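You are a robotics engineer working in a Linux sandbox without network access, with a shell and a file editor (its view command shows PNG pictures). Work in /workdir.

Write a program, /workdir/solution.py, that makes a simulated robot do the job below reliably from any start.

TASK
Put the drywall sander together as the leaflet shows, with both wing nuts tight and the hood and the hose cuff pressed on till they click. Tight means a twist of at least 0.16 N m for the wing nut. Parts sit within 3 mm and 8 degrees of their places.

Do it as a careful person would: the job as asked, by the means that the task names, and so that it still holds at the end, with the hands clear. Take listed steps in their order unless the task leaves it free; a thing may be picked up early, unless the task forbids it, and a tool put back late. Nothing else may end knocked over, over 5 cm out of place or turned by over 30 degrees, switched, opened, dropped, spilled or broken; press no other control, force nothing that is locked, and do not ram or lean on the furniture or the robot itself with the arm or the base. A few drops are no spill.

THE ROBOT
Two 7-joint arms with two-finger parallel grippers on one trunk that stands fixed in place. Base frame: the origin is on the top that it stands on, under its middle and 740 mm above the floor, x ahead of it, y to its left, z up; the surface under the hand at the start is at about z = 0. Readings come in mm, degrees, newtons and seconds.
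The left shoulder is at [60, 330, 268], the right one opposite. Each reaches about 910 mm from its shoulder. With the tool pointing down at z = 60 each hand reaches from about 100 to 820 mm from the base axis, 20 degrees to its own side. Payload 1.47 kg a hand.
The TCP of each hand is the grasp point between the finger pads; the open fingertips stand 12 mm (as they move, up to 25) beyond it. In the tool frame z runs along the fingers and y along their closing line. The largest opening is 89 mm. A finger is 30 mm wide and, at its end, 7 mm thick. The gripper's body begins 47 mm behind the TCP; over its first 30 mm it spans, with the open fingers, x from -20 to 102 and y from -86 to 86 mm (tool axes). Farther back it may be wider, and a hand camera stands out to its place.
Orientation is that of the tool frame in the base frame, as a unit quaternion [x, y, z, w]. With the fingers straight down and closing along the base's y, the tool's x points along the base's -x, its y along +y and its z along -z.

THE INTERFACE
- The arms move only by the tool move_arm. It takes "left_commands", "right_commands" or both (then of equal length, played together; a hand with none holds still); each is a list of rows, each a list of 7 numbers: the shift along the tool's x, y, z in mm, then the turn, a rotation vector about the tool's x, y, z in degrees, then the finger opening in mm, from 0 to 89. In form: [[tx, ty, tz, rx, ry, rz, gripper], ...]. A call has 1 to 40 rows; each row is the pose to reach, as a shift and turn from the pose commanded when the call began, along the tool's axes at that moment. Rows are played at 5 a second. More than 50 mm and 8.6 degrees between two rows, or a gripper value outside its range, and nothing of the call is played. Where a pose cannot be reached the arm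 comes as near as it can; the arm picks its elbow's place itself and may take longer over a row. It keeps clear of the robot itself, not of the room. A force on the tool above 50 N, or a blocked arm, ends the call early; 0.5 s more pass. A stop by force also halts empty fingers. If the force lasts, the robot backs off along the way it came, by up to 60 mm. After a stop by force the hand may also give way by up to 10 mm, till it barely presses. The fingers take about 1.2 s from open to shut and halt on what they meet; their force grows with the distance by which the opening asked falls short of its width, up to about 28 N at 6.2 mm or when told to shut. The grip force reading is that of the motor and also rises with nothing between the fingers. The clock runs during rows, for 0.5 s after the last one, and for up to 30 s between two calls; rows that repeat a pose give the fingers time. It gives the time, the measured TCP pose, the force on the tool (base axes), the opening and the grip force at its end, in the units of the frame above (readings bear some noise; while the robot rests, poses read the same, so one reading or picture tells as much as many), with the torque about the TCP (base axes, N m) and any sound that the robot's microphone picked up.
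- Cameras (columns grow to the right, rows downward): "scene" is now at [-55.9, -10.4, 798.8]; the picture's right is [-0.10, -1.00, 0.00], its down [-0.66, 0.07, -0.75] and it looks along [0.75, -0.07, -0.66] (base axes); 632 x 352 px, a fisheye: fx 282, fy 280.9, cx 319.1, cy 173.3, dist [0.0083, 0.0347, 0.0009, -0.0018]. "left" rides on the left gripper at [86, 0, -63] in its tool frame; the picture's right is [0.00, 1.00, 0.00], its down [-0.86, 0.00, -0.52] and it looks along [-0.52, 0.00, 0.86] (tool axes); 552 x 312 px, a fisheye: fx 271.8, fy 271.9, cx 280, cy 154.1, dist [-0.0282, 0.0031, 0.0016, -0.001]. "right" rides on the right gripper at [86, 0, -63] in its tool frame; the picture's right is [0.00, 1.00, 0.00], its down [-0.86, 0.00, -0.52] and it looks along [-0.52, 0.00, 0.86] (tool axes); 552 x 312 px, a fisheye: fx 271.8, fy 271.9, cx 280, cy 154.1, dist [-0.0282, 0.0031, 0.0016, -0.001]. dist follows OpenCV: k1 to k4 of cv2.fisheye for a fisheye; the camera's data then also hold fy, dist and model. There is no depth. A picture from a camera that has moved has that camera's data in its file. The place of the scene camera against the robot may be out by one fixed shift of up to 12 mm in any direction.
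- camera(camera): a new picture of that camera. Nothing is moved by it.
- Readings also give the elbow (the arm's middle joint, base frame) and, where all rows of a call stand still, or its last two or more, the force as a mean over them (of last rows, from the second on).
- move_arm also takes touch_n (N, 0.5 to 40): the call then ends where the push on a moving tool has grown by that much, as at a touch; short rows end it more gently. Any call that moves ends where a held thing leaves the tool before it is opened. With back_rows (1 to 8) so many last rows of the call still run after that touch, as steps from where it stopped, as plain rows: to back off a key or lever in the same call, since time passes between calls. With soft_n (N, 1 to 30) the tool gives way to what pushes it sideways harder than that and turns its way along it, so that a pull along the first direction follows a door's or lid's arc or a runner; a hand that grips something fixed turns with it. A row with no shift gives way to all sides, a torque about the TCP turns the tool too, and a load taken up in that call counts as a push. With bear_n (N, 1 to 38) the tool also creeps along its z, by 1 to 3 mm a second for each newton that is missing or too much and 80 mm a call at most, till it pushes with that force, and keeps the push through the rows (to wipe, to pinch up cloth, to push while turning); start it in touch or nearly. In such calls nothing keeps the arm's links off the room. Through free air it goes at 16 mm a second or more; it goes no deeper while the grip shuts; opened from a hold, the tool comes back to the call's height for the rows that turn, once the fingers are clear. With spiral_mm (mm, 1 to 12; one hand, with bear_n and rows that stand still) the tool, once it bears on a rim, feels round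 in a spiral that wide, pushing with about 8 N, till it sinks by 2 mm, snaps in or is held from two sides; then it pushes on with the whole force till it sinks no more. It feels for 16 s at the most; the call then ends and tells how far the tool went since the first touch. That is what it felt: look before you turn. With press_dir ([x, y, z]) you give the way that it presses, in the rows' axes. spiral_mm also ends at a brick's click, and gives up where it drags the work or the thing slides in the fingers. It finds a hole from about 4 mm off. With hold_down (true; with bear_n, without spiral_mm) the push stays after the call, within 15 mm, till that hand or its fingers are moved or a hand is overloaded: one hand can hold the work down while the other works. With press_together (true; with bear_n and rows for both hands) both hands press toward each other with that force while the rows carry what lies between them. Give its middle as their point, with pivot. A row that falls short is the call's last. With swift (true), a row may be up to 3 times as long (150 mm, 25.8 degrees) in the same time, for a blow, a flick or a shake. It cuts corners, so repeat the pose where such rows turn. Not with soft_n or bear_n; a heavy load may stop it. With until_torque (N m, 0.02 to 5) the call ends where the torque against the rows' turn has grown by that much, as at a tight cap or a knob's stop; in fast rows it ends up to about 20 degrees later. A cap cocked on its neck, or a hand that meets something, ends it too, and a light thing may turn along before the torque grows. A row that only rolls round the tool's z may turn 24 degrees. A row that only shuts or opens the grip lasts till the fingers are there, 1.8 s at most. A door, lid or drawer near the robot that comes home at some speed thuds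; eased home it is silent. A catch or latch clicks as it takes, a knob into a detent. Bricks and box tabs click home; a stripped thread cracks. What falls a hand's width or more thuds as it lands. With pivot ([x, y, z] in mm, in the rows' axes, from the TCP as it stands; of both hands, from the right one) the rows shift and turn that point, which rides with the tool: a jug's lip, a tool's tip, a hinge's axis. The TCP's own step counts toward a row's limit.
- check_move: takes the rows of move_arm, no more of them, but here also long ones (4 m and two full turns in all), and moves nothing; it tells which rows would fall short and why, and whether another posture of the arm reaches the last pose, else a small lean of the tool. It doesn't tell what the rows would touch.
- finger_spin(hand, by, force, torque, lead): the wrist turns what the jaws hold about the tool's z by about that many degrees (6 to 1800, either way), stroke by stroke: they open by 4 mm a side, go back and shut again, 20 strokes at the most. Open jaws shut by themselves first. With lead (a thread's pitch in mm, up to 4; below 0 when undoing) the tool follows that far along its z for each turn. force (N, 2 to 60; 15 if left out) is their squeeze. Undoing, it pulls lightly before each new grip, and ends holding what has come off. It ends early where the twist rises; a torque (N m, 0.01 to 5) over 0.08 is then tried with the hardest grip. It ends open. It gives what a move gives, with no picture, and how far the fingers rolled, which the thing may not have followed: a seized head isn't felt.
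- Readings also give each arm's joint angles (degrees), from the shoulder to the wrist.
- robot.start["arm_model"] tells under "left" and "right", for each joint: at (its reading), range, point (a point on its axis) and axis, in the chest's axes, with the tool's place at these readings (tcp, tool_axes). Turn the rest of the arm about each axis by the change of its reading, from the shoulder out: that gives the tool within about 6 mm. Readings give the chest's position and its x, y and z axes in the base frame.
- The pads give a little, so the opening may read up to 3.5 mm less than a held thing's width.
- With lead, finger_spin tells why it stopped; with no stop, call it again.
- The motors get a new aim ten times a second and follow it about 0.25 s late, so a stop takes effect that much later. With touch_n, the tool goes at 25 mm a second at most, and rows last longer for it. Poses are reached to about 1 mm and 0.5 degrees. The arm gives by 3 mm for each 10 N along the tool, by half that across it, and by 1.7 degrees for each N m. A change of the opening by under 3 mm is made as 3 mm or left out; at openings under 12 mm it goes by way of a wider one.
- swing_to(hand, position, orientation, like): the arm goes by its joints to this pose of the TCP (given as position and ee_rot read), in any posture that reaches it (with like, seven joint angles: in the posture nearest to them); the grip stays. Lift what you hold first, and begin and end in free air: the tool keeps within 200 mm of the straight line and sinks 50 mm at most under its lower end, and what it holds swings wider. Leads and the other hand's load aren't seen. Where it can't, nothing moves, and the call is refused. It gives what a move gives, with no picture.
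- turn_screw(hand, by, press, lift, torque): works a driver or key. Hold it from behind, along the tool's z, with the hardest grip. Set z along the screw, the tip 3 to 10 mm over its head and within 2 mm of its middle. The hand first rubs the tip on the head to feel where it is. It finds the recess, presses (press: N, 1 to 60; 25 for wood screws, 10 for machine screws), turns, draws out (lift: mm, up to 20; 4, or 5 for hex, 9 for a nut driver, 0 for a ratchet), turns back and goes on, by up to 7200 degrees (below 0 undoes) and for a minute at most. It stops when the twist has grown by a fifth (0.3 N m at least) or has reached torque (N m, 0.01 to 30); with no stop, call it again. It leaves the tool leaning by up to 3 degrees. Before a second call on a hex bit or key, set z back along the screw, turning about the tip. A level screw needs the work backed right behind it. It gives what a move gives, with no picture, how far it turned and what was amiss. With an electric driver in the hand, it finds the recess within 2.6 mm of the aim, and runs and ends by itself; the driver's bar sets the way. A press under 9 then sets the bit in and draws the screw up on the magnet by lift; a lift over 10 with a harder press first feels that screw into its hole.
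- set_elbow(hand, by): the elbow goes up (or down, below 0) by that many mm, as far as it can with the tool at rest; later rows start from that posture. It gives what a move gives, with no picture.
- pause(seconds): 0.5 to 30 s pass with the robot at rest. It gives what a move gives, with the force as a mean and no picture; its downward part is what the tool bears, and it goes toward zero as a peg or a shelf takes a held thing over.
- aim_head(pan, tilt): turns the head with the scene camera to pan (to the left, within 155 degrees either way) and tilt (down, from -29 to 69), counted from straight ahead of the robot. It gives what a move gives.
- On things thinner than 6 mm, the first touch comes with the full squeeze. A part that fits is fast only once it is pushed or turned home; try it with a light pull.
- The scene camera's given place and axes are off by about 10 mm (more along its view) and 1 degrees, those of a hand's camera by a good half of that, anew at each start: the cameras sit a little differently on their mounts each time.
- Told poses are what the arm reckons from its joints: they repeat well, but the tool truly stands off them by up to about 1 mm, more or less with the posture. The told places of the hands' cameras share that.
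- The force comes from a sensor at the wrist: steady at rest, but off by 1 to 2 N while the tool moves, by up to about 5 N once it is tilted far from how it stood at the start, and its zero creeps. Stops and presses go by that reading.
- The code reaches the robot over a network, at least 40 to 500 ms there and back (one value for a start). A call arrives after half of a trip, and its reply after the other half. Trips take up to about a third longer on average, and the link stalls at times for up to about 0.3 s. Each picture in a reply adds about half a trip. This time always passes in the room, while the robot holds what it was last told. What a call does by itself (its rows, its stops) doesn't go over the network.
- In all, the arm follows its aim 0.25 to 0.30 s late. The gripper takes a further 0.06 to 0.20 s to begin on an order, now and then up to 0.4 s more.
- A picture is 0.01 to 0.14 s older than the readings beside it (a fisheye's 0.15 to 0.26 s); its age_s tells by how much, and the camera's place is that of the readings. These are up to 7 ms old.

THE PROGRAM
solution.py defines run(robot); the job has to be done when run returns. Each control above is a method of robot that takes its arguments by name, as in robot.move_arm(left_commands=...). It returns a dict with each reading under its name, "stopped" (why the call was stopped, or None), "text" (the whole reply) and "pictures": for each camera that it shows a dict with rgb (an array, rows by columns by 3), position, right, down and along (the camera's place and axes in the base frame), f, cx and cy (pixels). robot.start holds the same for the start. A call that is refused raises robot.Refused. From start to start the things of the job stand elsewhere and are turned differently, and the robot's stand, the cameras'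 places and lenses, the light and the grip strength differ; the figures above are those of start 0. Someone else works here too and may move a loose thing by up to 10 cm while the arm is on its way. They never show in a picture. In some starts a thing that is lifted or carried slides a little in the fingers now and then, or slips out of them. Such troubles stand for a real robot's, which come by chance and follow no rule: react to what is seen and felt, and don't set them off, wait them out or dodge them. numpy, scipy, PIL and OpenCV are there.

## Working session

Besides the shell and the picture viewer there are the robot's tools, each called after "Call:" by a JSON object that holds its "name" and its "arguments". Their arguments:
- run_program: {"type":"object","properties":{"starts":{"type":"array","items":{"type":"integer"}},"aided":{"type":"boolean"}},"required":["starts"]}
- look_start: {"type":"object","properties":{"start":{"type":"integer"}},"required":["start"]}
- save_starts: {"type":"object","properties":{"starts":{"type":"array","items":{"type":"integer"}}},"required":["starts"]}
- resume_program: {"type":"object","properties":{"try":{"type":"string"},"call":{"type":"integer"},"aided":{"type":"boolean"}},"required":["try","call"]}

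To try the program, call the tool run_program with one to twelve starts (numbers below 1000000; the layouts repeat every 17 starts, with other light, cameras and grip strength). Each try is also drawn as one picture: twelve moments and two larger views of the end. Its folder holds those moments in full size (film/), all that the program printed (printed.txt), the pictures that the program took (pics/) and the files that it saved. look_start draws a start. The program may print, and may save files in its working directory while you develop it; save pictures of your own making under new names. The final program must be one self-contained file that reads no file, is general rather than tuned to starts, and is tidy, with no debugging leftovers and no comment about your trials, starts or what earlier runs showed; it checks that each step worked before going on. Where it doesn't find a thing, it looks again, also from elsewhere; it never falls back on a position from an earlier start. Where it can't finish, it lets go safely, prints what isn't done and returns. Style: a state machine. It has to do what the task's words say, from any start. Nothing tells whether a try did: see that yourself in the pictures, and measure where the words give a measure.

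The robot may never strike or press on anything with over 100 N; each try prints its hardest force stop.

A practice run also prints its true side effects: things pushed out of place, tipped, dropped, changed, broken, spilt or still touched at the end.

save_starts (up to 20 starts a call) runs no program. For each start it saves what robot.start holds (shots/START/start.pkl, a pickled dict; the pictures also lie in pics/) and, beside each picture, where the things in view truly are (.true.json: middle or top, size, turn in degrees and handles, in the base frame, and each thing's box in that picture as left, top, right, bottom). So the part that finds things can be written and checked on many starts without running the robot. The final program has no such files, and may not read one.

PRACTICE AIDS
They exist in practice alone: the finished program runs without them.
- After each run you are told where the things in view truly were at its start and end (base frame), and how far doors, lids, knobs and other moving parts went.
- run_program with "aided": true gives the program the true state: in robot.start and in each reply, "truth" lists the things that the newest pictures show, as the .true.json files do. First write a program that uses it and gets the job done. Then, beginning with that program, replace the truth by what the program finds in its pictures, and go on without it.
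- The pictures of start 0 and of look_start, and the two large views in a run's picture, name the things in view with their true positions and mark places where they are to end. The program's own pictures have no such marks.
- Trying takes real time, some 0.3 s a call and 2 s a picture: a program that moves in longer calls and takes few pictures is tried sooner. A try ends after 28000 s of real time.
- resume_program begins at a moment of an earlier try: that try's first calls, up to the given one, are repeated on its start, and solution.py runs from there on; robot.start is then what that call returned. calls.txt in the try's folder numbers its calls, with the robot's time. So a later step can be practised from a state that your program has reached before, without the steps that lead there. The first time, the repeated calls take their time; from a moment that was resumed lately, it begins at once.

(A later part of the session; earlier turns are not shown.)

```bash
cd /workdir && wc -l src/*.py solution.py && cat src/70_job.py
```

```text
   173 src/10_geometry.py
   154 src/20_parts.py
   464 src/25_vision.py
   464 src/30_arms.py
   396 src/40_grasps.py
   199 src/50_eyes.py
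   266 src/60_hands.py
   203 src/70_job.py
  2319 solution.py
  4638 total
# ---------------------------------------------------------------- the job

STEPS = (BAR, BAR, NUT, NUT, GRID, HOOD, RING, CUFF)
MOST_SETBACKS, MOST_RESTAGINGS = 9, 8


class State(enum.Enum):
    SURVEY = enum.auto()
    CHOOSE = enum.auto()
    MEASURE = enum.auto()
    PLAN = enum.auto()
    PICK = enum.auto()
    RESTAGE = enum.auto()
    MAKE_ROOM = enum.auto()
    FIT = enum.auto()
    SCREW = enum.auto()
    PRESS = enum.auto()
    ADVANCE = enum.auto()
    RECOVER = enum.auto()
    FINISH = enum.auto()


class Job:
    """The state machine: each state is a method that does its work and names the next state."""

    def __init__(self, robot):
        self.cell = Cell(robot)
        self.room = self.cell.room
        self.eyes, self.planner = Eyes(self.cell), Planner(self.cell)
        self.hands = {arm: Hand(arm) for arm in self.cell.arms}
        self.step = self.setbacks = self.restagings = self.clicks = 0
        self.part = self.arm = self.move = self.blocked = None
        self.surveyed = self.board_drawn = False
        self.measured_by = []
        self.troubles = collections.Counter()

    @property
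    def hand(self):
        return self.hands[self.arm]

    def run(self):
        state = State.SURVEY
        while state is not None:
            try:
                state = getattr(self, state.name.lower())()
            except Exception as trouble:
                state = self.after_setback(state, trouble)

    def after_setback(self, state, trouble):
        print(f"{state.name.lower()}: {trouble}")
        self.setbacks += 1
        self.troubles[self.part] += 1
        if state is State.FINISH:
            return None
        return State.RECOVER if self.setbacks <= MOST_SETBACKS else State.FINISH

    def survey(self):
        for arm in self.cell.arms:
            arm.draw_back()
        self.surveyed = False
        self.eyes.survey(scatter=40 if self.setbacks else 0)
        self.surveyed = True
        return State.CHOOSE

    def choose(self):
        """Picks the part for the step: of two alike, the one that gave less trouble and lies more freely."""
        shape = STEPS[self.step]
        parts = [part for part in self.room.loose() if part.shape is shape and part.place is not None]
        if not parts:
            self.surveyed = False
            raise Setback(f"no {shape.name} was found")
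        return self.turn_to(min(parts, key=lambda part: (self.troubles[part], -self.room.space_round(part))))

    def turn_to(self, part, blocked=None):
        self.part, self.blocked, self.measured_by = part, blocked, []
        self.arm = min(self.cell.arms, key=lambda arm: np.linalg.norm(arm.chain.shoulder - part.middle))
        return State.PLAN

    def measure(self):
        self.measured_by.append(self.arm)
        try:
            self.eyes.measure(self.arm, self.part)
        except Blocked:
            if self.arm.other in self.measured_by:
                raise
            self.arm = self.arm.other
            return State.MEASURE
        return State.PLAN

    def plan(self):
        self.move = self.planner.plan(self.part, self.arm, self.blocked)
        if self.move:
            self.arm = self.move.grasp.arm
        elif self.measured_by:
            return State.MAKE_ROOM
        return State.PICK if self.arm in self.measured_by else State.MEASURE

    def make_room(self):
        """Frees a part that cannot be taken: draws the board aside a little, nudges the part, or moves a neighbour."""
        part, planner = self.part, self.planner
        rim = None if self.board_drawn else planner.rim_beside(part)
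        move = rim and planner.sliding(rim, part)
        if move:
            self.hands[move.grasp.arm].slide(rim, move)
            self.board_drawn = True
            return State.SURVEY
        move = planner.nudging(part)
        if move:
            self.hands[move.grasp.arm].slide(part, move)
            return self.after_restaging()
        obstacle = None if self.blocked else planner.obstacle(part, self.arm)
        if obstacle is None:
            raise Setback(f"no way to take the {part.shape.name}")
        return self.turn_to(obstacle, blocked=part)

    def pick(self):
        grasp, part = self.move.grasp, self.part
        if self.move.seats:
            self.eyes.measure_plate(self.arm)
        tool = part.place @ grasp.tool
        self.planner.spurned.append(tool)
        self.hand.approach(tool, grasp.opening)
        self.eyes.confirm(self.arm, part)
        self.hand.take(part, grasp)
        self.planner.spurned.pop()
        return State.FIT if self.move.seats else State.RESTAGE

    def restage(self):
        """Puts the part down so that it can be taken for fitting."""
        self.hand.put_down(self.move.places)
        return self.after_restaging()

    def after_restaging(self):
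        self.restagings += 1
        if self.restagings > MOST_RESTAGINGS:
            raise Setback(f"the {self.part.shape.name} does not come to stand as it should")
        self.measured_by = []
        return State.CHOOSE if self.blocked else State.MEASURE

    def fit(self):
        self.clicks = self.cell.clicks
        self.part.seat = self.hand.insert(self.move.seats)
        self.room.move_plate(self.room.plate.place)
        if self.part.shape is NUT:
            return State.SCREW
        if FITS[self.part.shape].pusher is not None:
            return State.PRESS
        self.hand.let_go(4)
        return State.ADVANCE

    def screw(self):
        self.arm.load = None
        travel = self.hand.screw_down()
        if travel < NUT_TRAVEL - 2.5:
            raise Setback("the wing nut got tight before it was down")
        return State.ADVANCE

    def press(self):
        place = self.hand.let_go(4)
        if self.cell.clicks == self.clicks and not self.hand.press_on(self.part, place):
            self.part.seat = None
            raise Setback(f"the {self.part.shape.name} did not click")
        return State.ADVANCE

    def advance(self):
        self.hand.withdraw()
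        self.step += 1
        self.setbacks = self.restagings = 0
        return State.CHOOSE if self.step < len(STEPS) else State.FINISH

    def set_down_load(self, hand):
        """Puts a part that is still held on a free spot; looks for one that has slipped out."""
        arm, load = hand.arm, hand.arm.load
        if hand.holds():
            hand.put_down(self.planner.places_for(arm))
        else:
            arm.load = None
            self.eyes.seek(arm, arm.tool[:3, 3])
            self.surveyed &= load.part.place is not None

    def recover(self):
        for hand in self.hands.values():
            hand.withdraw()
            if hand.arm.load:
                self.set_down_load(hand)
        return State.CHOOSE if self.surveyed and self.setbacks % 4 else State.SURVEY

    def finish(self):
        """Leaves the hands empty and clear, and tells what is not done."""
        if self.step < len(STEPS):
            print("not done:", ", ".join(shape.name for shape in STEPS[self.step:]))
        else:
            print("the sander is assembled")
        for hand in self.hands.values():
            hand.withdraw()
            if hand.holds():
                self.set_down_load(hand)
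            with contextlib.suppress(Setback):
                hand.arm.park()


def run(robot):
    Job(robot).run()
```

```bash
cd /workdir && cat src/50_eyes.py
```

```text
# ---------------------------------------------------------------- looking round

SURVEY_VIEWS = ((68, 340), (35, 430), (35, 300), (-5, 310), (-45, 300))
CLEAR_MATCH = 0.42


def view_pose(at, yaw, elevation, distance, off_centre=0.0):
    """The tool pose whose camera sees a point from this elevation and distance, so far off its axis."""
    tool = tool_pose((0, 0, 0), yaw, 59 - elevation + off_centre)
    sight = (spin(z=yaw) @ spin(y=elevation))[:3, 0]
    return shift(*(np.asarray(at) - distance * sight - apply(tool, CAMERA_ON_TOOL[:3, 3]))) @ tool


def views(at, yaws, elevations, distances, off_centre=0.0):
    return [view_pose(at, yaw, elevation, distance, off_centre)
            for distance in distances for elevation in elevations for yaw in yaws]


def yaws_round(arm):
    """Yaws all round, the nearest to the hand's own first."""
    return tool_angles(arm.commanded)[1] + np.array(sorted(range(-180, 180, 20), key=abs))


class Eyes:
    """Takes pictures with the hands' cameras and keeps the room up to date."""

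    def __init__(self, cell):
        self.cell, self.room, self.plate = cell, cell.room, cell.room.plate

    def look(self, arm, poses):
        """A picture from the first of these poses that the arm can reach."""
        arm.other.park()
        arm.grip(WIDE_OPEN)
        arm.travel_to_any(poses, rest=1)
        return arm.picture()

    def hiding(self, but=None):
        """The known things, whose image must not be taken for another's."""
        return [thing for thing in self.room.things
                if thing.place is not None and thing is not but and thing.shape not in (BOARD, RIM, OVERHEAD)]

    def sweep(self, scatter):
        """Pictures of the whole table from above; scatter varies the points of view."""
        pictures = []
        for arm in self.cell.arms[::-1]:
            for inward, reach in SURVEY_VIEWS:
                bearing = -arm.side * inward
                at = arm.chain.shoulder + reach * spin(z=bearing)[:3, 0] + self.cell.dice.uniform(-scatter, scatter, 3)
                yaws = bearing + np.array([180, 150, 210, 100, 260])
                with contextlib.suppress(Blocked):
                    pictures.append(self.look(arm, views(at * (1, 1, 0), yaws, (80, 70), [400])))
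        if not pictures:
            raise Setback("no view of the table")
        return pictures

    def survey(self, scatter=0):
        """Finds the leaflet and the plate, calibrates the cameras on the plate, then finds the rest."""
        pictures = self.sweep(scatter)
        mosaic = Mosaic(pictures)
        if not self.room.all(LEAFLET):
            place = mosaic.find_leaflet(self.hiding())
            if place is None:
                raise Setback("the leaflet was not found")
            self.room.things.append(Thing(LEAFLET, place))
        self.find_plate(mosaic)
        for arm in self.cell.arms:
            if not arm.calibrated:
                self.calibrate(arm, [picture for picture in pictures if picture.arm is arm])
        mosaic = Mosaic(pictures)
        self.room.things = [thing for thing in self.room.things if thing.shape not in (BOARD, RIM)]
        for _ in range(2):
            place = mosaic.find_board(self.hiding() + self.room.all(BOARD))
            if place is not None:
                self.room.things += [Thing(BOARD, place), Thing(RIM, place)]
        for part in self.room.loose():
            part.place = None
        self.find_missing(mosaic)

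    def find_plate(self, mosaic):
        place = mosaic.find(PLATE, self.room, [thing for thing in self.hiding() if thing.shape not in PARTS + (PLATE,)])
        if place is not None:
            flipped = self.plate.place is not None and place[:3, 0] @ self.plate.place[:3, 0] < 0
            self.room.move_plate(place @ spin(z=180 * flipped))
        elif not self.room.fitted():
            raise Setback("the plate was not found")

    def find_missing(self, mosaic):
        for part in self.room.loose():
            if part.place is None:
                part.place = mosaic.find(part.shape, self.room, self.hiding())

    def calibrate(self, arm, pictures):
        """Works out how the camera sits on the hand, from the plate's holes seen from all round."""
        bearing = heading(self.plate.middle - arm.chain.shoulder)
        for turn, elevation, distance in ((50, 80, 240), (120, 62, 200), (240, 70, 215), (310, 58, 200)):
            yaws = bearing + turn + np.array([0, 15, -15, 30, -30])
            with contextlib.suppress(Blocked):
                pictures.append(self.look(arm, views(self.plate.middle, yaws, [elevation], [distance, distance + 50])))
        for _ in range(2):
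            fit = fit_holes(pictures, self.plate.place, calibrate=True)
            if fit is None:
                arm.mount, arm.calibrated = np.eye(4), False
                raise Setback(f"the {arm.name} camera could not be calibrated")
            arm.mount, arm.calibrated = fit[1], True
            self.room.move_plate(fit[0])

    def close_pictures(self, arm, thing):
        """Near pictures of a thing: from straight above, and aslant from another side."""
        distances = 130 + 0.8 * thing.shape.radius + thing.shape.half[2] + np.array([15, 75, 150])
        off_centre = 14 - thing.shape.radius / 15
        pictures = [self.look(arm, views(thing.middle, yaws_round(arm), (88, 100, 75), distances, off_centre))]
        yaws = tool_angles(arm.commanded)[1] + np.array([60, -60, 90, -90, 35, -35])
        beside = [arm.commanded @ shift(y=y) for y in (70, -70, 45, -45)]
        with contextlib.suppress(Blocked):
            pictures.append(self.look(arm, views(thing.middle, yaws, (72, 62), distances[:2], off_centre) + beside))
        return pictures

    def measure(self, arm, part):
        """Measures a loose part from near by; looks farther round if it is not where it was."""
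        for _ in range(3):
            last = part.middle
            pictures = self.close_pictures(arm, part)
            looks = [(picture, picture.open_view(self.hiding(but=part))) for picture in pictures]
            sighting = locate(part.shape, last, 25, self.room.ground(last), looks, guess=part.place)
            if sighting.match > CLEAR_MATCH:
                part.place = self.room.grounded(part.shape, sighting.place)
                if np.linalg.norm(part.middle - last) < 30:
                    return self.review(arm, pictures, part)
            else:
                part.place = None
                self.seek(arm, last)
                if part.place is None:
                    break
        part.place = None
        raise Setback(f"the {part.shape.name} is not where it was seen")

    def review(self, arm, pictures, part):
        """Makes sure that a part's neighbours still lie where they were seen."""
        gone = [other for other in self.room.loose() if other is not part and other.place is not None
                and np.linalg.norm(other.middle - part.middle) < 130 and self.is_gone(other, pictures)]
        if gone:
            for other in gone:
                other.place = None
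            self.seek(arm, part.middle)

    def is_gone(self, thing, pictures):
        """Whether pictures show the place of a thing without the thing in it."""
        chart = Chart(thing.middle, (1.6 * thing.shape.radius,) * 2, min(40 / thing.shape.radius, 1.5))
        covered = seen = whole = 0
        for picture in pictures:
            pixels, inside = chart.pixels(picture), chart.shadow(thing.shape.solids, thing.place, picture.eye)
            view = inside * sample(picture.open_view(self.hiding(but=thing)), pixels)
            covered += np.sum(view * sample(picture.masks[thing.shape.mask], pixels))
            seen, whole = seen + view.sum(), max(whole, inside.sum())
        return seen > 0.4 * whole and covered < 0.3 * seen

    def confirm(self, arm, part):
        """Makes sure, from just above it, that a part still lies where it was measured."""
        picture = arm.picture()
        looks = [(picture, picture.open_view(self.hiding(but=part)))]
        sighting = refine(part.shape, part.place, looks, leeway(part.shape, part.place), reaches=(12, 7, 4, 2.5))
        if sighting.match < CLEAR_MATCH:
            nearby = locate(part.shape, part.middle, 40, self.room.ground(part.middle), looks)
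            sighting = nearby if nearby.match > sighting.match + 0.25 else sighting
        moved = np.linalg.norm(apply(sighting.place, part.shape.middle) - part.middle)
        if self.is_gone(part, [picture]) or (sighting.match > CLEAR_MATCH and moved > 4):
            raise Setback(f"the {part.shape.name} has been moved")

    def seek(self, arm, near):
        """Looks for the missing parts round a point."""
        pictures = []
        for offset in both(45):
            poses = views((near[0] + offset, near[1], 0), yaws_round(arm), (90, 75), (330, 400))
            with contextlib.suppress(Blocked):
                pictures.append(self.look(arm, poses))
        if pictures:
            self.find_missing(Mosaic(pictures))

    def measure_plate(self, arm):
        """Measures the plate from near by: by its holes, else by its outline, or by the hood once that is on."""
        for _ in range(2):
            hood = next((part for part in self.room.fitted() if part.shape is HOOD), None)
            base = hood or self.plate
            pictures = self.close_pictures(arm, base)
            covers = [part for part in self.room.fitted() if part.shape in (RING, CUFF)]
            covers += [thing for thing in self.hiding() if thing is not self.plate and thing.seat is None]
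            looks = [(picture, picture.open_view(covers)) for picture in pictures]
            sighting = refine(base.shape, base.place, looks, leeway(base.shape, base.place), reaches=(14, 7, 4, 2.5, 2.5))
            if sighting.match > 0.3:
                place = sighting.place @ inverse(hood.seat) if hood else sighting.place
                place = shift(*place[:2, 3]) @ spin(z=heading(place[:3, 0]))
                bare = all(part.shape in (BAR, NUT) for part in self.room.fitted())
                fit = fit_holes(pictures, place) if bare else None
                self.room.move_plate(fit[0] if fit else place)
                return pictures
            self.survey(scatter=30)
        raise Setback("the plate could not be measured")
```

```bash
cd /workdir && cat src/20_parts.py && cat src/25_vision.py | sed -n 1,250p
```

```text
# ---------------------------------------------------------------- the parts

PLATE_TOP = 14.0
STUD_X, STUD_TOP, PORT_X = 120.0, 34.0, 60.0
PLATE_HOLES = np.array([(x, y, PLATE_TOP) for x in range(-60, 61, 30) for y in both(12)], float)
HALF_TURN, FULL_TURN = range(0, 180, 10), range(0, 360, 12)
BOARD_HALF, BOARD_FLOOR, BOARD_RIM, RIM_WIDTH = (125.0, 120.0), 6.0, 12.0, 5.0


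class Shape:
    """A rigid thing as convex solids; upright, its origin lies in the middle of its foot."""

    def __init__(self, name, solids, mask=None, rests=()):
        self.name, self.solids, self.mask, self.rests = name, solids, mask, rests
        self.corners = np.vstack([solid.corners for solid in solids])
        self.middle = (self.corners.min(0) + self.corners.max(0)) / 2
        self.half = self.corners.max(0) - self.middle
        self.radius = np.linalg.norm(self.corners - self.middle, axis=1).max()
        spread = [solid.middle + solid.half * np.array(cell) * ((0.8, 0.8, 1) if solid.cylinder else 1)
                  for solid in solids for cell in itertools.product((-1, 0, 1), repeat=3)]
        self.balls = np.c_[np.array(spread), np.ones(len(spread))]

    def distance(self, points):
        return np.min([solid.distance(points) for solid in self.solids], 0)

    def resting(self, turn, at, ground):
        """The pose in which the shape, turned so, lies on the ground with its middle over a point."""
        middle = apply(turn, self.middle)
        return shift(at[0] - middle[0], at[1] - middle[1], ground - apply(turn, self.corners)[:, 2].min()) @ turn


def wing(side):
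    outline = ((6, 2.5), (16.5, 8.5), (19, 16), (17, 21), (11.5, 21), (6, 12))
    return Solid([(x, side * y, z) for x in both(1.5) for y, z in outline])


PLATE = Shape("plate", [box(both(140), both(45), (0, PLATE_TOP)),
                        box(both(82), both(28), (PLATE_TOP, 22))]
              + [drum(((PLATE_TOP, 3), (STUD_TOP, 3)), x=x) for x in both(STUD_X)],
              "untanned", [(spin(), HALF_TURN)])
BAR = Shape("clamp bar", [box(both(13), both(43), (0, 10))], "hood",
            [(spin(), HALF_TURN), (spin(y=90), HALF_TURN)])
NUT = Shape("wing nut", [drum(((0, 7.5), (12, 7.4))), wing(1), wing(-1)], "grey",
            [(spin(), HALF_TURN), (spin(y=123), FULL_TURN)]
            + [(spin(y=90) @ spin(z=roll), FULL_TURN) for roll in (-19, 0, 19)])
GRID = Shape("dust grid", [box(both(77), both(23), (0, 6)), box(both(24), both(4), (6, 21))], "slats",
             [(spin(), HALF_TURN)])
HOOD = Shape("hood", [box(both(84.7), both(30.8), (0, 27)), drum(((27, 16), (74, 15.5)), x=PORT_X),
                      box((-80, -64), both(10), (27, 61)), box((10, 26), both(10), (27, 61)),
                      rounded_box((-82, 28), both(14), (60, 80), 6)], "hood",
             [(spin(x=roll), FULL_TURN) for roll in (0, 108, -108)])
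RING = Shape("suction ring", [drum(((0, 21.5), (18, 21.5)))], "red",
             [(spin(), [0]), (spin(y=90), HALF_TURN)])
CUFF = Shape("hose cuff", [drum(((0, 20), (27.5, 20))), drum(((27.5, 18), (60, 17.8)))], "black",
             [(spin(), [0]), (spin(y=180), [0]), (spin(y=94), FULL_TURN)])
PARTS = (HOOD, CUFF, BAR, BAR, RING, GRID, NUT, NUT)
BOARD = Shape("board", [box(both(BOARD_HALF[0]), both(BOARD_HALF[1]), (0, BOARD_FLOOR))])
RIM = Shape("rim", [box((x, x - np.sign(x) * RIM_WIDTH), both(BOARD_HALF[1]), (0, BOARD_RIM)) for x in both(BOARD_HALF[0])]
            + [box(both(BOARD_HALF[0]), (y, y - np.sign(y) * RIM_WIDTH), (0, BOARD_RIM)) for y in both(BOARD_HALF[1])])
LEAFLET_LEAN = 27.0
LEAFLET = Shape("leaflet", [box((0, 140), both(212), (-70, 300))])
ARM_BASE = Shape("arm base", [drum(((0, 64), (14, 64))), drum(((0, 48), (200, 48))),
                              box((-120, 0), both(30), (0, 60))])
OVERHEAD = Shape("space of the panel lift", [box((495, 1500), (0, 1200), (525, 1200))])
COLUMN = Shape("column", [drum(((0, 60), (150, 60))), drum(((150, 45), (900, 45)), x=-15)])


class Thing:
    """A shape at a place (None while it is unknown); a fitted part has its seat in the plate's frame too."""

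    def __init__(self, shape, place=None):
        self.shape, self.place, self.seat = shape, place, None

    @property
    def middle(self):
        return apply(self.place, self.shape.middle)

    def distance(self, balls):
        """Least distance of each set of balls from this thing, up to 40."""
        centres, radii = apply(inverse(self.place), balls[..., :3].reshape(-1, 3)), balls[..., 3].ravel()
        near = (np.abs(centres - self.shape.middle) - self.shape.half).max(1) - radii < 40
        distance = np.full(len(radii), 40.0)
        distance[near] = self.shape.distance(centres[near]) - radii[near]
        return distance.reshape(balls.shape[:-1]).min(-1)


class Room:
    """What stands on the table, for keeping clear of it."""

    def __init__(self, shoulders):
        self.things = [Thing(COLUMN, shift()), Thing(OVERHEAD, shift())]
        self.things += [Thing(ARM_BASE, shift(*at[:2])) for at in shoulders]
        self.plate = Thing(PLATE)
        self.things += [self.plate, *map(Thing, PARTS)]

    def all(self, shape):
        return [thing for thing in self.things if thing.shape is shape]

    def loose(self):
        return [thing for thing in self.things if thing.shape in PARTS and thing.seat is None]

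    def fitted(self):
        return [thing for thing in self.things if thing.seat is not None]

    def seats(self, shape):
        """The poses in the plate's frame that the next part of this shape may take."""
        if shape in (RING, CUFF):
            port = self.all(HOOD)[0].seat @ shift(PORT_X, 0, 27 if shape is RING else 47)
            return [port @ spin(z=yaw) for yaw in range(0, 360, 15)]
        if shape in (GRID, HOOD):
            return [shift(z=PLATE_TOP) @ spin(z=yaw) for yaw in (0, 180)]
        taken = [np.sign(part.seat[0, 3]) for part in self.fitted() if part.shape is shape]
        height, yaws = (PLATE_TOP, (0, 180)) if shape is BAR else (PLATE_TOP + 10, range(0, 360, 20))
        return [shift(x, 0, height) @ spin(z=yaw) for x in both(STUD_X) if np.sign(x) not in taken for yaw in yaws]

    def move_plate(self, place):
        self.plate.place = place
        for part in self.fitted():
            part.place = place @ part.seat

    def grounded(self, shape, place):
        """A pose set down on the table or board, if it is that near to it."""
        corners = apply(place, shape.corners)
        height = (corners[:, 2] - self.ground(corners)).min()
        return shift(z=-height) @ place if -4 < height < 2 else place

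    def ground(self, points):
        """Height of the table or board under points."""
        points = np.asarray(points, float)
        height = np.zeros(points.shape[:-1])
        for board in self.all(BOARD):
            inside = np.all(np.abs(apply(inverse(board.place), points)[..., :2]) < BOARD_HALF, -1)
            height = np.where(inside, BOARD_FLOOR, height)
        return height

    def headroom(self, balls):
        """Least height of each set of balls (sets x balls x 4) over the table and the boards."""
        return (balls[..., 2] - balls[..., 3] - self.ground(balls[..., :3])).min(-1)

    def elbowroom(self, balls, without=()):
        """Least distance of each set of balls from the things, up to 40."""
        least = np.full(len(balls), 40.0)
        for thing in self.things:
            if thing.place is not None and thing.shape is not BOARD and thing not in without:
                least = np.minimum(least, thing.distance(balls))
        return least

    def space_round(self, part):
        return self.elbowroom(np.r_[part.middle, 30][None, None], [part])[0]

    def clearance(self, balls, without=()):
        return np.minimum(self.headroom(balls), self.elbowroom(balls, without))


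# ---------------------------------------------------------------- seeing

BEHIND_WORK = 70.0


def ramp(value, zero, one):
    return np.clip((value - zero) / (one - zero), 0, 1).astype(np.float32)


def sample(image, pixels):
    pixels = np.asarray(pixels, np.float32)
    return cv2.remap(image, pixels[..., 0], pixels[..., 1], cv2.INTER_LINEAR, borderValue=0)


def soften(image, sigma):
    small = cv2.resize(image, None, fx=1 / 8, fy=1 / 8, interpolation=cv2.INTER_AREA)
    return cv2.resize(cv2.GaussianBlur(small, (0, 0), sigma / 8), image.shape[::-1])


def filled(mask):
    """A mask without its holes."""
    solid = np.zeros(mask.shape, np.uint8)
    rims, _ = cv2.findContours((mask > 0.5).astype(np.uint8), cv2.RETR_EXTERNAL, cv2.CHAIN_APPROX_SIMPLE)
    cv2.drawContours(solid, [rim for rim in rims if cv2.contourArea(rim) < 0.15 * mask.size], -1, 1, -1)
    return np.maximum(mask, cv2.erode(solid, np.ones((3, 3))))


class Picture:
    """A hand camera's picture, with its geometry and its colour masks."""

    def __init__(self, data, arm):
        self.data, self.arm = data, arm
        self.tool, self.opening = arm.tool, arm.width
        axes = np.array([data["right"], data["down"], data["along"]], float).T
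        self.told = inverse(self.tool) @ pose(Rotation.from_matrix(axes).as_matrix(), data["position"])
        self.rgb = np.asarray(data["rgb"], np.float32)
        self.size = self.rgb.shape[1::-1]
        self.lit = cv2.erode((cv2.blur(self.rgb.max(2), (5, 5)) > 6).astype(np.uint8), np.ones((7, 7)))
        self.masks = self.colour_masks()

    def colour_masks(self):
        """Soft masks, judged against the tan of the table so that a colour cast drops out."""
        red, green, blue = np.moveaxis(np.log(cv2.GaussianBlur(self.rgb, (0, 0), 0.7) + 6), 2, 0)
        warmth, redness = red - blue, red - green
        tan = (warmth > 0.25) & (warmth < 0.9) & (redness > 0.1 * warmth) & (redness < 0.6 * warmth) & (green > 4)
        if tan.sum() < 500:
            tan = self.lit > 0
        warmth, redness = warmth - np.median(warmth[tan]), redness - np.median(redness[tan])
        light = green - np.median(green[tan])
        table = ((np.abs(warmth) < 0.12) & (np.abs(redness) < 0.12) & (self.lit > 0)).astype(np.float32)
        self.light = light - soften(light * table, 40) / (soften(table, 40) + 0.02)
        masks = {"blue": ramp(warmth, -0.8, -1.3), "red": filled(ramp(redness, 0.3, 0.7))}
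        plain = (1 - ramp(warmth, -0.8, -1.1)) * (1 - masks["red"]) * self.lit
        black = ramp(self.light, -0.35, -0.6) * ramp(self.light + 2.5 * warmth, -0.7, -1.1)
        masks["black"] = filled(black * plain)
        masks["untanned"] = ramp(warmth, -0.13, -0.31)
        masks["grey"] = masks["untanned"] * plain
        masks["white"] = masks["grey"] * ramp(self.light, -0.45, -0.2)
        masks["slats"] = filled(cv2.morphologyEx(masks["white"], cv2.MORPH_CLOSE, np.ones((3, 3))))
        masks["hood"] = np.maximum(ramp(warmth, -0.7, -1.1), black)
        masks["paper"] = (masks["untanned"] + masks["white"]) / 2
        masks["steel"] = masks["grey"] * ramp(warmth, -0.31, -0.41)
        wood = np.clip(cv2.GaussianBlur(redness, (0, 0), 0.8), -0.03, 0.1)
        ridges = cv2.morphologyEx(wood, cv2.MORPH_TOPHAT, np.ones((11, 11)))
        masks["rim"] = ramp(ridges, 0.015, 0.06) * (1 - masks["red"])
        grooves = cv2.morphologyEx(self.light, cv2.MORPH_BLACKHAT, np.ones((9, 9)))
        masks["rim face"] = cv2.GaussianBlur(ramp(grooves, 0, 0.8) * masks["rim"], (0, 0), 1.2)
        return masks

    def camera(self, mount=None):
        mount = self.arm.mount if mount is None else mount
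        return self.tool @ pose(mount[:3, :3] @ self.told[:3, :3], self.told[:3, 3] + mount[:3, 3])

    @property
    def eye(self):
        return self.camera()[:3, 3]

    def project(self, points, mount=None):
        x, y, z = np.moveaxis(apply(inverse(self.camera(mount)), points), -1, 0)
        off = np.hypot(x, y) + 1e-9
        angle = np.minimum(np.arctan2(off, z), 1.5)
        bent = angle * np.polyval([*self.data["dist"][::-1], 1], angle ** 2) / off
        return np.stack([self.data["cx"] + self.data["f"] * bent * x, self.data["cy"] + self.data["fy"] * bent * y], -1)

    def open_view(self, hidden=()):
        """Where the picture is not covered by the fingers or by the things named."""
        view = self.lit.copy()
        covers = [(self.tool, solid) for solid in finger_solids(self.opening)]
        for place, solid in covers + [(thing.place, solid) for thing in hidden for solid in thing.shape.solids]:
            corners = apply(place, solid.corners)
            if apply(inverse(self.camera()), corners)[:, 2].max() > 20:
                pixels = self.project(np.vstack([corners, (corners + np.roll(corners, 1, 0)) / 2]))
                cv2.fillConvexPoly(view, cv2.convexHull(pixels.round().astype(np.int32)), 0)
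        margin = 5 if self.arm.calibrated else 25
        return cv2.erode(view, np.ones((margin, margin))).astype(np.float32)

    def shows(self, point, margin=20):
        pixel = self.project(point)
        return np.all(pixel > margin) and np.all(pixel < np.array(self.size) - margin)


class Chart:
    """A level plane as a raster, onto which pictures and outlines are cast."""

    def __init__(self, middle, half, scale, yaw=0.0):
        self.frame, self.scale = shift(*middle) @ spin(z=yaw), scale
        self.reach = np.ceil(np.array(half, float) * scale).astype(int)
        self.shape = tuple(2 * self.reach[::-1] + 1)

    def points(self, cells):
        flat = (np.asarray(cells, float) - self.reach) / self.scale
        return apply(self.frame, np.concatenate([flat, np.zeros(flat.shape[:-1] + (1,))], -1))

    def cells(self, points, eye=None):
        """Where points fall on the chart, straight down or as seen from an eye."""
        local = apply(inverse(self.frame), points)
        if eye is not None:
            eye = apply(inverse(self.frame), eye)
            local = eye + (local - eye) * eye[2] / np.maximum(eye[2] - local[..., 2:], 0.1 * eye[2])
        return local[..., :2] * self.scale + self.reach

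    def grid(self):
        return self.points(np.moveaxis(np.indices(self.shape)[::-1], 0, -1))

    def pixels(self, picture):
        return picture.project(self.grid()).astype(np.float32)

    def shadow(self, solids, place, eye=None):
        image = np.zeros(self.shape, np.uint8)
        for solid in solids:
            hull = cv2.convexHull((self.cells(apply(place, solid.corners), eye) * 16).astype(np.int32))
            cv2.fillConvexPoly(image, hull, 1, shift=4)
        return image


def contour(solids, place, picture, spacing):
    """Points on a shape's outline as a picture sees it (in the shape's frame), with outward normals."""
    eye = picture.eye
    corners = [apply(place, solid.corners) for solid in solids]
    along = np.vstack(corners).mean(0) - eye
    along /= np.linalg.norm(along)
    right = np.cross(picture.camera()[:3, 1], along)
    axes = np.array([right, np.cross(along, right)]) / np.linalg.norm(right)

    def flat(points):
        return (points - eye) @ axes.T / np.maximum((points - eye) @ along, 1)[:, None]

    rims = [points[cv2.convexHull(flat(points).astype(np.float32), returnPoints=False)[:, 0]] for points in corners]
    found, ahead = [], []
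    for rim in rims:
        loop = np.vstack([rim, rim[:1]])
        run = np.r_[0, np.cumsum(np.linalg.norm(np.diff(flat(loop), axis=0), axis=1))]
        marks = np.arange(0.3, run[-1] * np.linalg.norm(rim.mean(0) - eye) / spacing)
        marks *= spacing / np.linalg.norm(rim.mean(0) - eye)
        here, next_ = (np.stack([np.interp(marks + d, run, loop[:, k]) for k in range(3)], 1) for d in (0, 1e-4))
        keep = np.ones(len(here), bool)
        for other in rims:
            if other is not rim:
                a = flat(other)
                edge = np.roll(a, -1, 0) - a
                offset = flat(here)[:, None] - a
                side = (edge[:, 0] * offset[..., 1] - edge[:, 1] * offset[..., 0]) / np.linalg.norm(edge, axis=1)
                keep &= side.min(1) < -0.003
        found.append(here[keep])
        ahead.append(next_[keep])
    found, ahead = np.vstack(found), np.vstack(ahead)
    tangent = picture.project(ahead) - picture.project(found)
    tangent /= np.linalg.norm(tangent, axis=1, keepdims=True) + 1e-12
    return apply(inverse(place), found), np.c_[tangent[:, 1], -tangent[:, 0]]


def edge_search(picture, mask, view, pixels, normals, reach):
    """How far along each normal a thing ends, how clean that edge is (0 to 1), and whether it is in view."""
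    def profile(image, steps):
        return sample(image, pixels[:, None] + steps[..., None] * normals[:, None])

    steps = np.arange(-reach - 3, reach + 3.1, 0.5)
    total = np.c_[np.zeros(len(pixels)), np.cumsum(profile(picture.masks[mask], steps), 1)]
    drop = (2 * total[:, 6:-6] - total[:, :-12] - total[:, 12:]) / 6
    places = steps[5:-6] + 0.25
    offset = places[(drop - 0.25 * (places / reach) ** 2).argmax(1)]
    across = np.arange(-2.5, 2.6, 0.5)
    for _ in range(2):
        colours = profile(picture.rgb, offset[:, None] + across)
        inside, outside = colours[:, :2].mean(1, keepdims=True), colours[:, -2:].mean(1, keepdims=True)
        contrast = np.sum((inside - outside) ** 2, -1)
        share = np.sum((colours - outside) * (inside - outside), -1) / (contrast + 1)
        offset = offset + np.clip(np.sum(np.clip(share[:, 1:-1], 0, 1) - 0.5, 1) / 2, -1, 1)
    ends = offset[:, None] + (-2.5, 2.5)
    inner, outer = profile(picture.masks[mask], ends).T
    visible = profile(view, ends).min(1) > 0.99
    return offset, np.clip(inner - outer, 0, 1) * ramp(contrast[:, 0], 30, 150) * visible, visible


class Sighting:
    """A pose fitted to pictures; `match` is the share of the outline that lies on clean edges."""

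    def __init__(self, place, match):
        self.place, self.match = place, match


def refine(shape, place, looks, spread, reaches=(7, 4, 2.5, 2.5), mask=None):
    """Fits a shape's outline to (picture, open view) pairs.

    spread: how far the pose may stray, as x, y, z and three turns in the shape's own axes.
    """
    start = place
    spacing = max(shape.radius / 25, 1.2)

    def posed(x):
        return shift(*x[:3]) @ start @ about(shape.middle, spin(*x[3:6]))

    x, match = np.zeros(6 + len(looks)), 0.0
    weights = 1 / np.r_[spread, np.full(len(looks), 0.3)]
    for reach in reaches:
        edges, good, seen = [], 0, 0
        for index, (picture, view) in enumerate(looks):
            points, normals = contour(shape.solids, posed(x), picture, spacing)
            pixels = picture.project(apply(posed(x), points))
            offset, clean, visible = edge_search(picture, mask or shape.mask, view, pixels, normals, reach)
            edges.append((picture, points, normals, pixels + offset[:, None] * normals, clean * (clean > 0.3)))
            good += np.sum((clean > 0.4) & (np.abs(offset) < 1.2))
            seen += max(visible.sum(), 0.4 * len(points))
        match = good / max(seen, 1)

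        def misfit(x):
            place = posed(x)
            return np.concatenate([
                (np.sum((target - picture.project(apply(place, points))) * normals, 1) + x[6 + index]) * clean
                for index, (picture, points, normals, target, clean) in enumerate(edges)])

        for _ in range(3):
            error = misfit(x)
            slope = np.array([misfit(x + 0.01 * unit) - error for unit in np.eye(len(x))]).T / 0.01
            trust = 0.3 / (1 + (error / (0.3 * reach)) ** 2)
            x -= np.linalg.solve(slope.T @ (trust[:, None] * slope) + np.diag(weights ** 2),
                                 slope.T @ (trust * error) + weights ** 2 * x)
    return Sighting(posed(x), match)


def search(shape, near, reach, ground, looks):
    """Tries a shape in each way of resting and at each yaw round a point; the likeliest poses first."""
    scale = min(40 / shape.radius, 1.6)
    size = 1.5 * shape.radius + 0.6 * shape.corners[:, 2].max() + 8
    middle = (near[0], near[1], ground)
    small, large = Chart(middle, (size, size), scale), Chart(middle, (size + reach, size + reach), scale)
    votes = []
    for picture, view in looks:
        pixels = large.pixels(picture)
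        votes.append(sample((2 * picture.masks[shape.mask] - 1) * view, pixels))
```

```bash
cd /workdir && cat src/25_vision.py | sed -n 250,470p
```

```text
        votes.append(sample((2 * picture.masks[shape.mask] - 1) * view, pixels))
    band = np.ones((9, 9), np.uint8)
    found = []
    for rest, yaws in shape.rests:
        tried = []
        for yaw in yaws:
            place = shape.resting(spin(z=yaw) @ rest, near, ground)
            score = 0
            for (picture, _), vote in zip(looks, votes):
                inside = small.shadow(shape.solids, place, picture.eye)
                template = (2.0 * inside - cv2.dilate(inside, band)).astype(np.float32)
                score = score + cv2.matchTemplate(vote, template, cv2.TM_CCORR) / max(np.abs(template).sum(), 1)
            _, best, _, cell = cv2.minMaxLoc(score)
            tried.append((best, shift(*(np.array(cell) - large.reach + small.reach) / scale) @ place))
        scores = np.array([score for score, _ in tried])
        found += [tried[i] for i in np.flatnonzero(scores >= np.maximum(np.roll(scores, 1), np.roll(scores, -1)))]
    found.sort(key=lambda item: -item[0])
    return [place for score, place in found[:4] if score >= found[0][0] - 0.15 * len(looks)]


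def leeway(shape, place, height=0.3, tilt=0.5):
    """The spread for a shape that rests on level ground; a wing nut on its side may also rock."""
    rocking = 10 * UP if shape is NUT and place[2, 2] < 0.7 else 0
    return [20, 20, height, *(15 * np.abs(place[2, :3]) + tilt + rocking)]


def locate(shape, near, reach, ground, looks, guess=None):
    """The best sighting of a shape round a point: resting on the ground, or else propped on something."""
    places = ([] if guess is None else [guess]) + search(shape, near, reach, ground, looks)
    best = max((refine(shape, place, looks, leeway(shape, place)) for place in places), key=lambda s: s.match)
    if best.match < 0.8 and len(looks) > 1 and shape is not PLATE:
        for place in [best.place] + places[:2]:
            propped = refine(shape, place, looks, leeway(shape, place, 5, 12), reaches=(10, 7, 4, 2.5, 2.5))
            if propped.match > best.match + 0.12:
                best = propped
    return best


def best_looks(pictures, point, radius, hidden, count=2):
    """The pictures that show a place most steeply and most freely, with their open views."""
    disc = point + radius * np.array([(x, y, 0) for x in (-0.7, 0, 0.7) for y in (-0.7, 0, 0.7)])

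    def worth(picture):
        sight = picture.eye - point
        return sample(picture.open_view(), picture.project(disc)[None]).mean() ** 2 * sight[2] / (sight @ sight) ** 1.5

    return [(picture, picture.open_view(hidden)) for picture in sorted(pictures, key=worth, reverse=True)[:count]]


def rim_line(inset, count):
    """Points round a board, so far in from its edge."""
    x, y = np.array(BOARD_HALF) - inset
    corners = np.array([(x, y, 0), (-x, y, 0), (-x, -y, 0), (x, -y, 0)])
    return np.vstack([np.linspace(a, b, count + 2)[1:-1] for a, b in zip(corners, np.roll(corners, -1, 0))])


def climb(score, place):
    """The level pose near a given one that scores highest, and its score."""
    def posed(x):
        return shift(*x[:2]) @ place @ spin(z=x[2] / 2)

    simplex = np.vstack([np.zeros(3), 2 * np.eye(3)])
    fit = minimize(lambda x: -score(posed(x)), np.zeros(3), method="Nelder-Mead",
                   options={"initial_simplex": simplex, "xatol": 0.05})
    return posed(fit.x), -fit.fun


def refine_board(place, pictures):
    """A board's pose from the dark upright faces of its rim."""
    outward = np.repeat([(0, 1, 0), (-1, 0, 0), (0, -1, 0), (1, 0, 0)], 30, 0)
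    points = np.vstack([rim_line(0, 30), rim_line(RIM_WIDTH, 30)]) + (BOARD_FLOOR + BOARD_RIM) / 2 * UP
    facing = []
    for picture in pictures:
        sight = apply(inverse(place), picture.eye) - points
        front = np.sum(sight * np.vstack([outward, -outward]), 1) / np.linalg.norm(sight, axis=1)
        facing.append(ramp(front, 0.05, 0.3) * sample(picture.open_view(), picture.project(apply(place, points))[None])[0])

    def score(trial):
        return sum(sample(picture.masks["rim face"], picture.project(apply(trial, points))[None])[0] @ weights
                   for picture, weights in zip(pictures, facing)) - 0.02 * np.sum((trial - place)[:2, 3] ** 2)

    return climb(score, place)[0]


class Mosaic(Chart):
    """The table from straight above, pieced together from pictures."""

    def __init__(self, pictures):
        eyes = np.array([picture.eye[:2] for picture in pictures])
        super().__init__((*(eyes.min(0) + eyes.max(0)) / 2, 10), np.ptp(eyes, axis=0) / 2 + 260, 0.6)
        self.pictures, self.maps = pictures, [self.pixels(picture) for picture in pictures]
        sights = (picture.eye - self.grid() for picture in pictures)
        self.weights = [((sight[..., 2] / np.linalg.norm(sight, axis=-1)) ** 12).astype(np.float32) for sight in sights]

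    def blend(self, mask, hidden):
        total, weight = 0, 2e-3
        for picture, pixels, steep in zip(self.pictures, self.maps, self.weights):
            share = steep * sample(picture.open_view(hidden), pixels)
            total, weight = total + share * sample(picture.masks[mask], pixels), weight + share
        return total / weight

    def blobs(self, shape, mask, hidden):
        """Middles and half lengths of the patches of a mask that have about a shape's size."""
        patches = (self.blend(mask, hidden) > 0.45).astype(np.uint8)
        for thing in hidden:
            patches[cv2.dilate(self.shadow(thing.shape.solids, thing.place), np.ones((5, 5))) > 0] = 0
        _, _, stats, centres = cv2.connectedComponentsWithStats(patches)
        share = stats[:, cv2.CC_STAT_AREA] / self.scale ** 2 / (4 * shape.half[0] * shape.half[1])
        middles = self.points(centres)
        return [(middles[i], stats[i, 2:4].max() / self.scale / 2) for i in np.argsort(np.abs(np.log(share)))
                if i and 0.2 < share[i] < 6 and middles[i, 0] > BEHIND_WORK]

    def find(self, shape, room, hidden):
        """The likeliest pose of a shape among what is not yet accounted for, if there is one."""
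        best = Sighting(None, 0.28)
        for mask in {NUT: ("steel", "grey"), PLATE: ("steel",)}.get(shape, (shape.mask,)):
            for near, size in self.blobs(shape, mask, hidden)[:5]:
                looks = best_looks(self.pictures, near, shape.radius, hidden)
                ground = 0 if shape is PLATE else room.ground(near)
                sighting = locate(shape, near, 15 + np.clip(size - shape.half.min(), 0, 90), ground, looks)
                best = max(best, sighting, key=lambda s: s.match)
                if best.match > 0.7:
                    return best.place
        return best.place

    def overlay(self, image, stencil, yaws):
        """Lays weighted points (x, y, weight) over an image where they sum highest: the pose and that sum."""
        points = stencil * (1, 1, 0)
        small = Chart((0, 0, 0), (np.linalg.norm(points, axis=1).max() + 2,) * 2, self.scale)
        image = cv2.GaussianBlur(image, (0, 0), 1.2)
        padded = cv2.copyMakeBorder(image, *[small.reach[0]] * 4, cv2.BORDER_CONSTANT)
        tried = []
        for yaw in yaws:
            template = np.zeros(small.shape, np.float32)
            cells = small.cells(apply(spin(z=yaw), points)).round().astype(int)
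            np.add.at(template, (cells[:, 1], cells[:, 0]), stencil[:, 2])
            _, score, _, cell = cv2.minMaxLoc(cv2.matchTemplate(padded, template, cv2.TM_CCORR))
            tried.append((score, shift(*self.points(cell)[:2]) @ spin(z=yaw)))
        return climb(lambda place: sample(image, self.cells(apply(place, points))[None])[0] @ stencil[:, 2],
                     max(tried, key=lambda item: item[0])[1])

    def find_leaflet(self, hidden):
        """The leaflet by its foot: paper behind a straight edge, bare table before it and beside it."""
        def patch(xs, ys, weight):
            return [(x, y, weight / len(xs) / len(ys)) for x in xs for y in ys]

        along, beyond = range(-204, 205, 6), [side * y for side in both(1) for y in (218, 224, 236, 250)]
        stencil = (patch((3, 7), along, 0.5) + patch((15, 30, 50, 80), along, 0.5)
                   + patch((-3, -7, -15), along, -0.8) + patch((-4, 4, 12), beyond, -0.4))
        foot, score = self.overlay(self.blend("paper", hidden), np.array(stencil), range(-30, 31, 3))
        return foot @ spin(y=LEAFLET_LEAN) if score > 0.5 else None

    def find_board(self, hidden):
        """A board by the reddish line of its rim."""
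        stencil = np.vstack([rim_line(inset, 60) + weight / 240 * UP for inset, weight in ((3, 1), (-9, -0.5), (15, -0.5))])
        place, score = self.overlay(self.blend("rim", hidden), stencil, range(0, 180, 3))
        if score < 0.15:
            return None
        return refine_board(place, [picture for picture, _ in best_looks(self.pictures, place[:3, 3], 150, (), 4)])


def find_holes(picture, plate):
    """Pixels of the plate's ten dark holes, as (hole index, pixel) pairs."""
    chart = Chart(apply(plate, (0, 0, PLATE_TOP)), (90, 42), 3.0, heading(plate[:3, 0]))
    pixels = chart.pixels(picture)
    light, view = sample(picture.light, pixels), sample(picture.open_view(), pixels)
    radius = np.hypot(*np.mgrid[-24:25, -24:25]) / chart.scale
    disc, rim = radius < 4, (radius > 6) & (radius < 7.5)
    darkness = cv2.filter2D(light, -1, rim / rim.sum() - disc / disc.sum()) * (cv2.erode(view, np.ones((41, 41))) > 0.99)
    expected = chart.cells(apply(plate, PLATE_HOLES)).round().astype(int)
    loose = cv2.dilate(darkness, np.ones((13, 13)))
    x, y = (np.arange(-36, 37),) * 2
    total = sum(loose[np.ix_(v + y, u + x)] for u, v in expected)
    offset = np.array(cv2.minMaxLoc(cv2.GaussianBlur(total, (0, 0), 3))[3]) - 36
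    holes = []
    for index, (u, v) in enumerate(expected + offset):
        _, best, _, cell = cv2.minMaxLoc(darkness[v - 14:v + 15, u - 14:u + 15])
        u, v = np.array(cell) + (u - 14, v - 14)
        patch = np.exp(light[v - 24:v + 25, u - 24:u + 25])
        if best > 0.3 and patch.shape == disc.shape:
            inside, outside = np.median(patch[disc]), np.median(patch[rim])
            weight = ramp(patch, 0.7 * outside + 0.3 * inside, 0.3 * outside + 0.7 * inside) * (radius < 7)
            if abs(weight.sum() / chart.scale ** 2 / (np.pi * 25) - 1) < 0.25 and weight[rim].mean() < 0.1:
                moments = cv2.moments(weight)
                centre = np.array([moments["m10"], moments["m01"]]) / moments["m00"] + (u - 24, v - 24)
                holes.append((index, picture.project(chart.points(centre))))
    return holes


def fit_holes(pictures, plate, calibrate=False):
    """The plate's pose from its holes, and with `calibrate` the camera's place on the hand too."""
    seen = [(picture, holes) for picture in pictures for holes in [find_holes(picture, plate)] if len(holes) >= 5]
    fewest = 3 if calibrate else 1
    if len(seen) < fewest:
        return None

    def unpack(x):
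        mount = shift(*x[3:6]) @ spin(*x[6:9]) if calibrate else None
        return shift(*x[:2]) @ plate @ spin(z=x[2]), mount

    def misfit(x):
        place, mount = unpack(x)
        errors = [picture.project(apply(place, PLATE_HOLES[[i for i, _ in holes]]), mount) - [p for _, p in holes]
                  for picture, holes in seen]
        return np.r_[np.concatenate(errors).ravel(), x[3:6] / 12, x[6:9] / 1.0]

    while True:
        fit = least_squares(misfit, np.zeros(9 if calibrate else 3), loss="soft_l1", f_scale=0.7)
        errors = [np.sqrt(np.mean(part ** 2))
                  for part in np.split(fit.fun, np.cumsum([2 * len(holes) for _, holes in seen]))[:-1]]
        if max(errors) < 1.5:
            return unpack(fit.x)
        del seen[np.argmax(errors)]
        if len(seen) < fewest:
            return None
```

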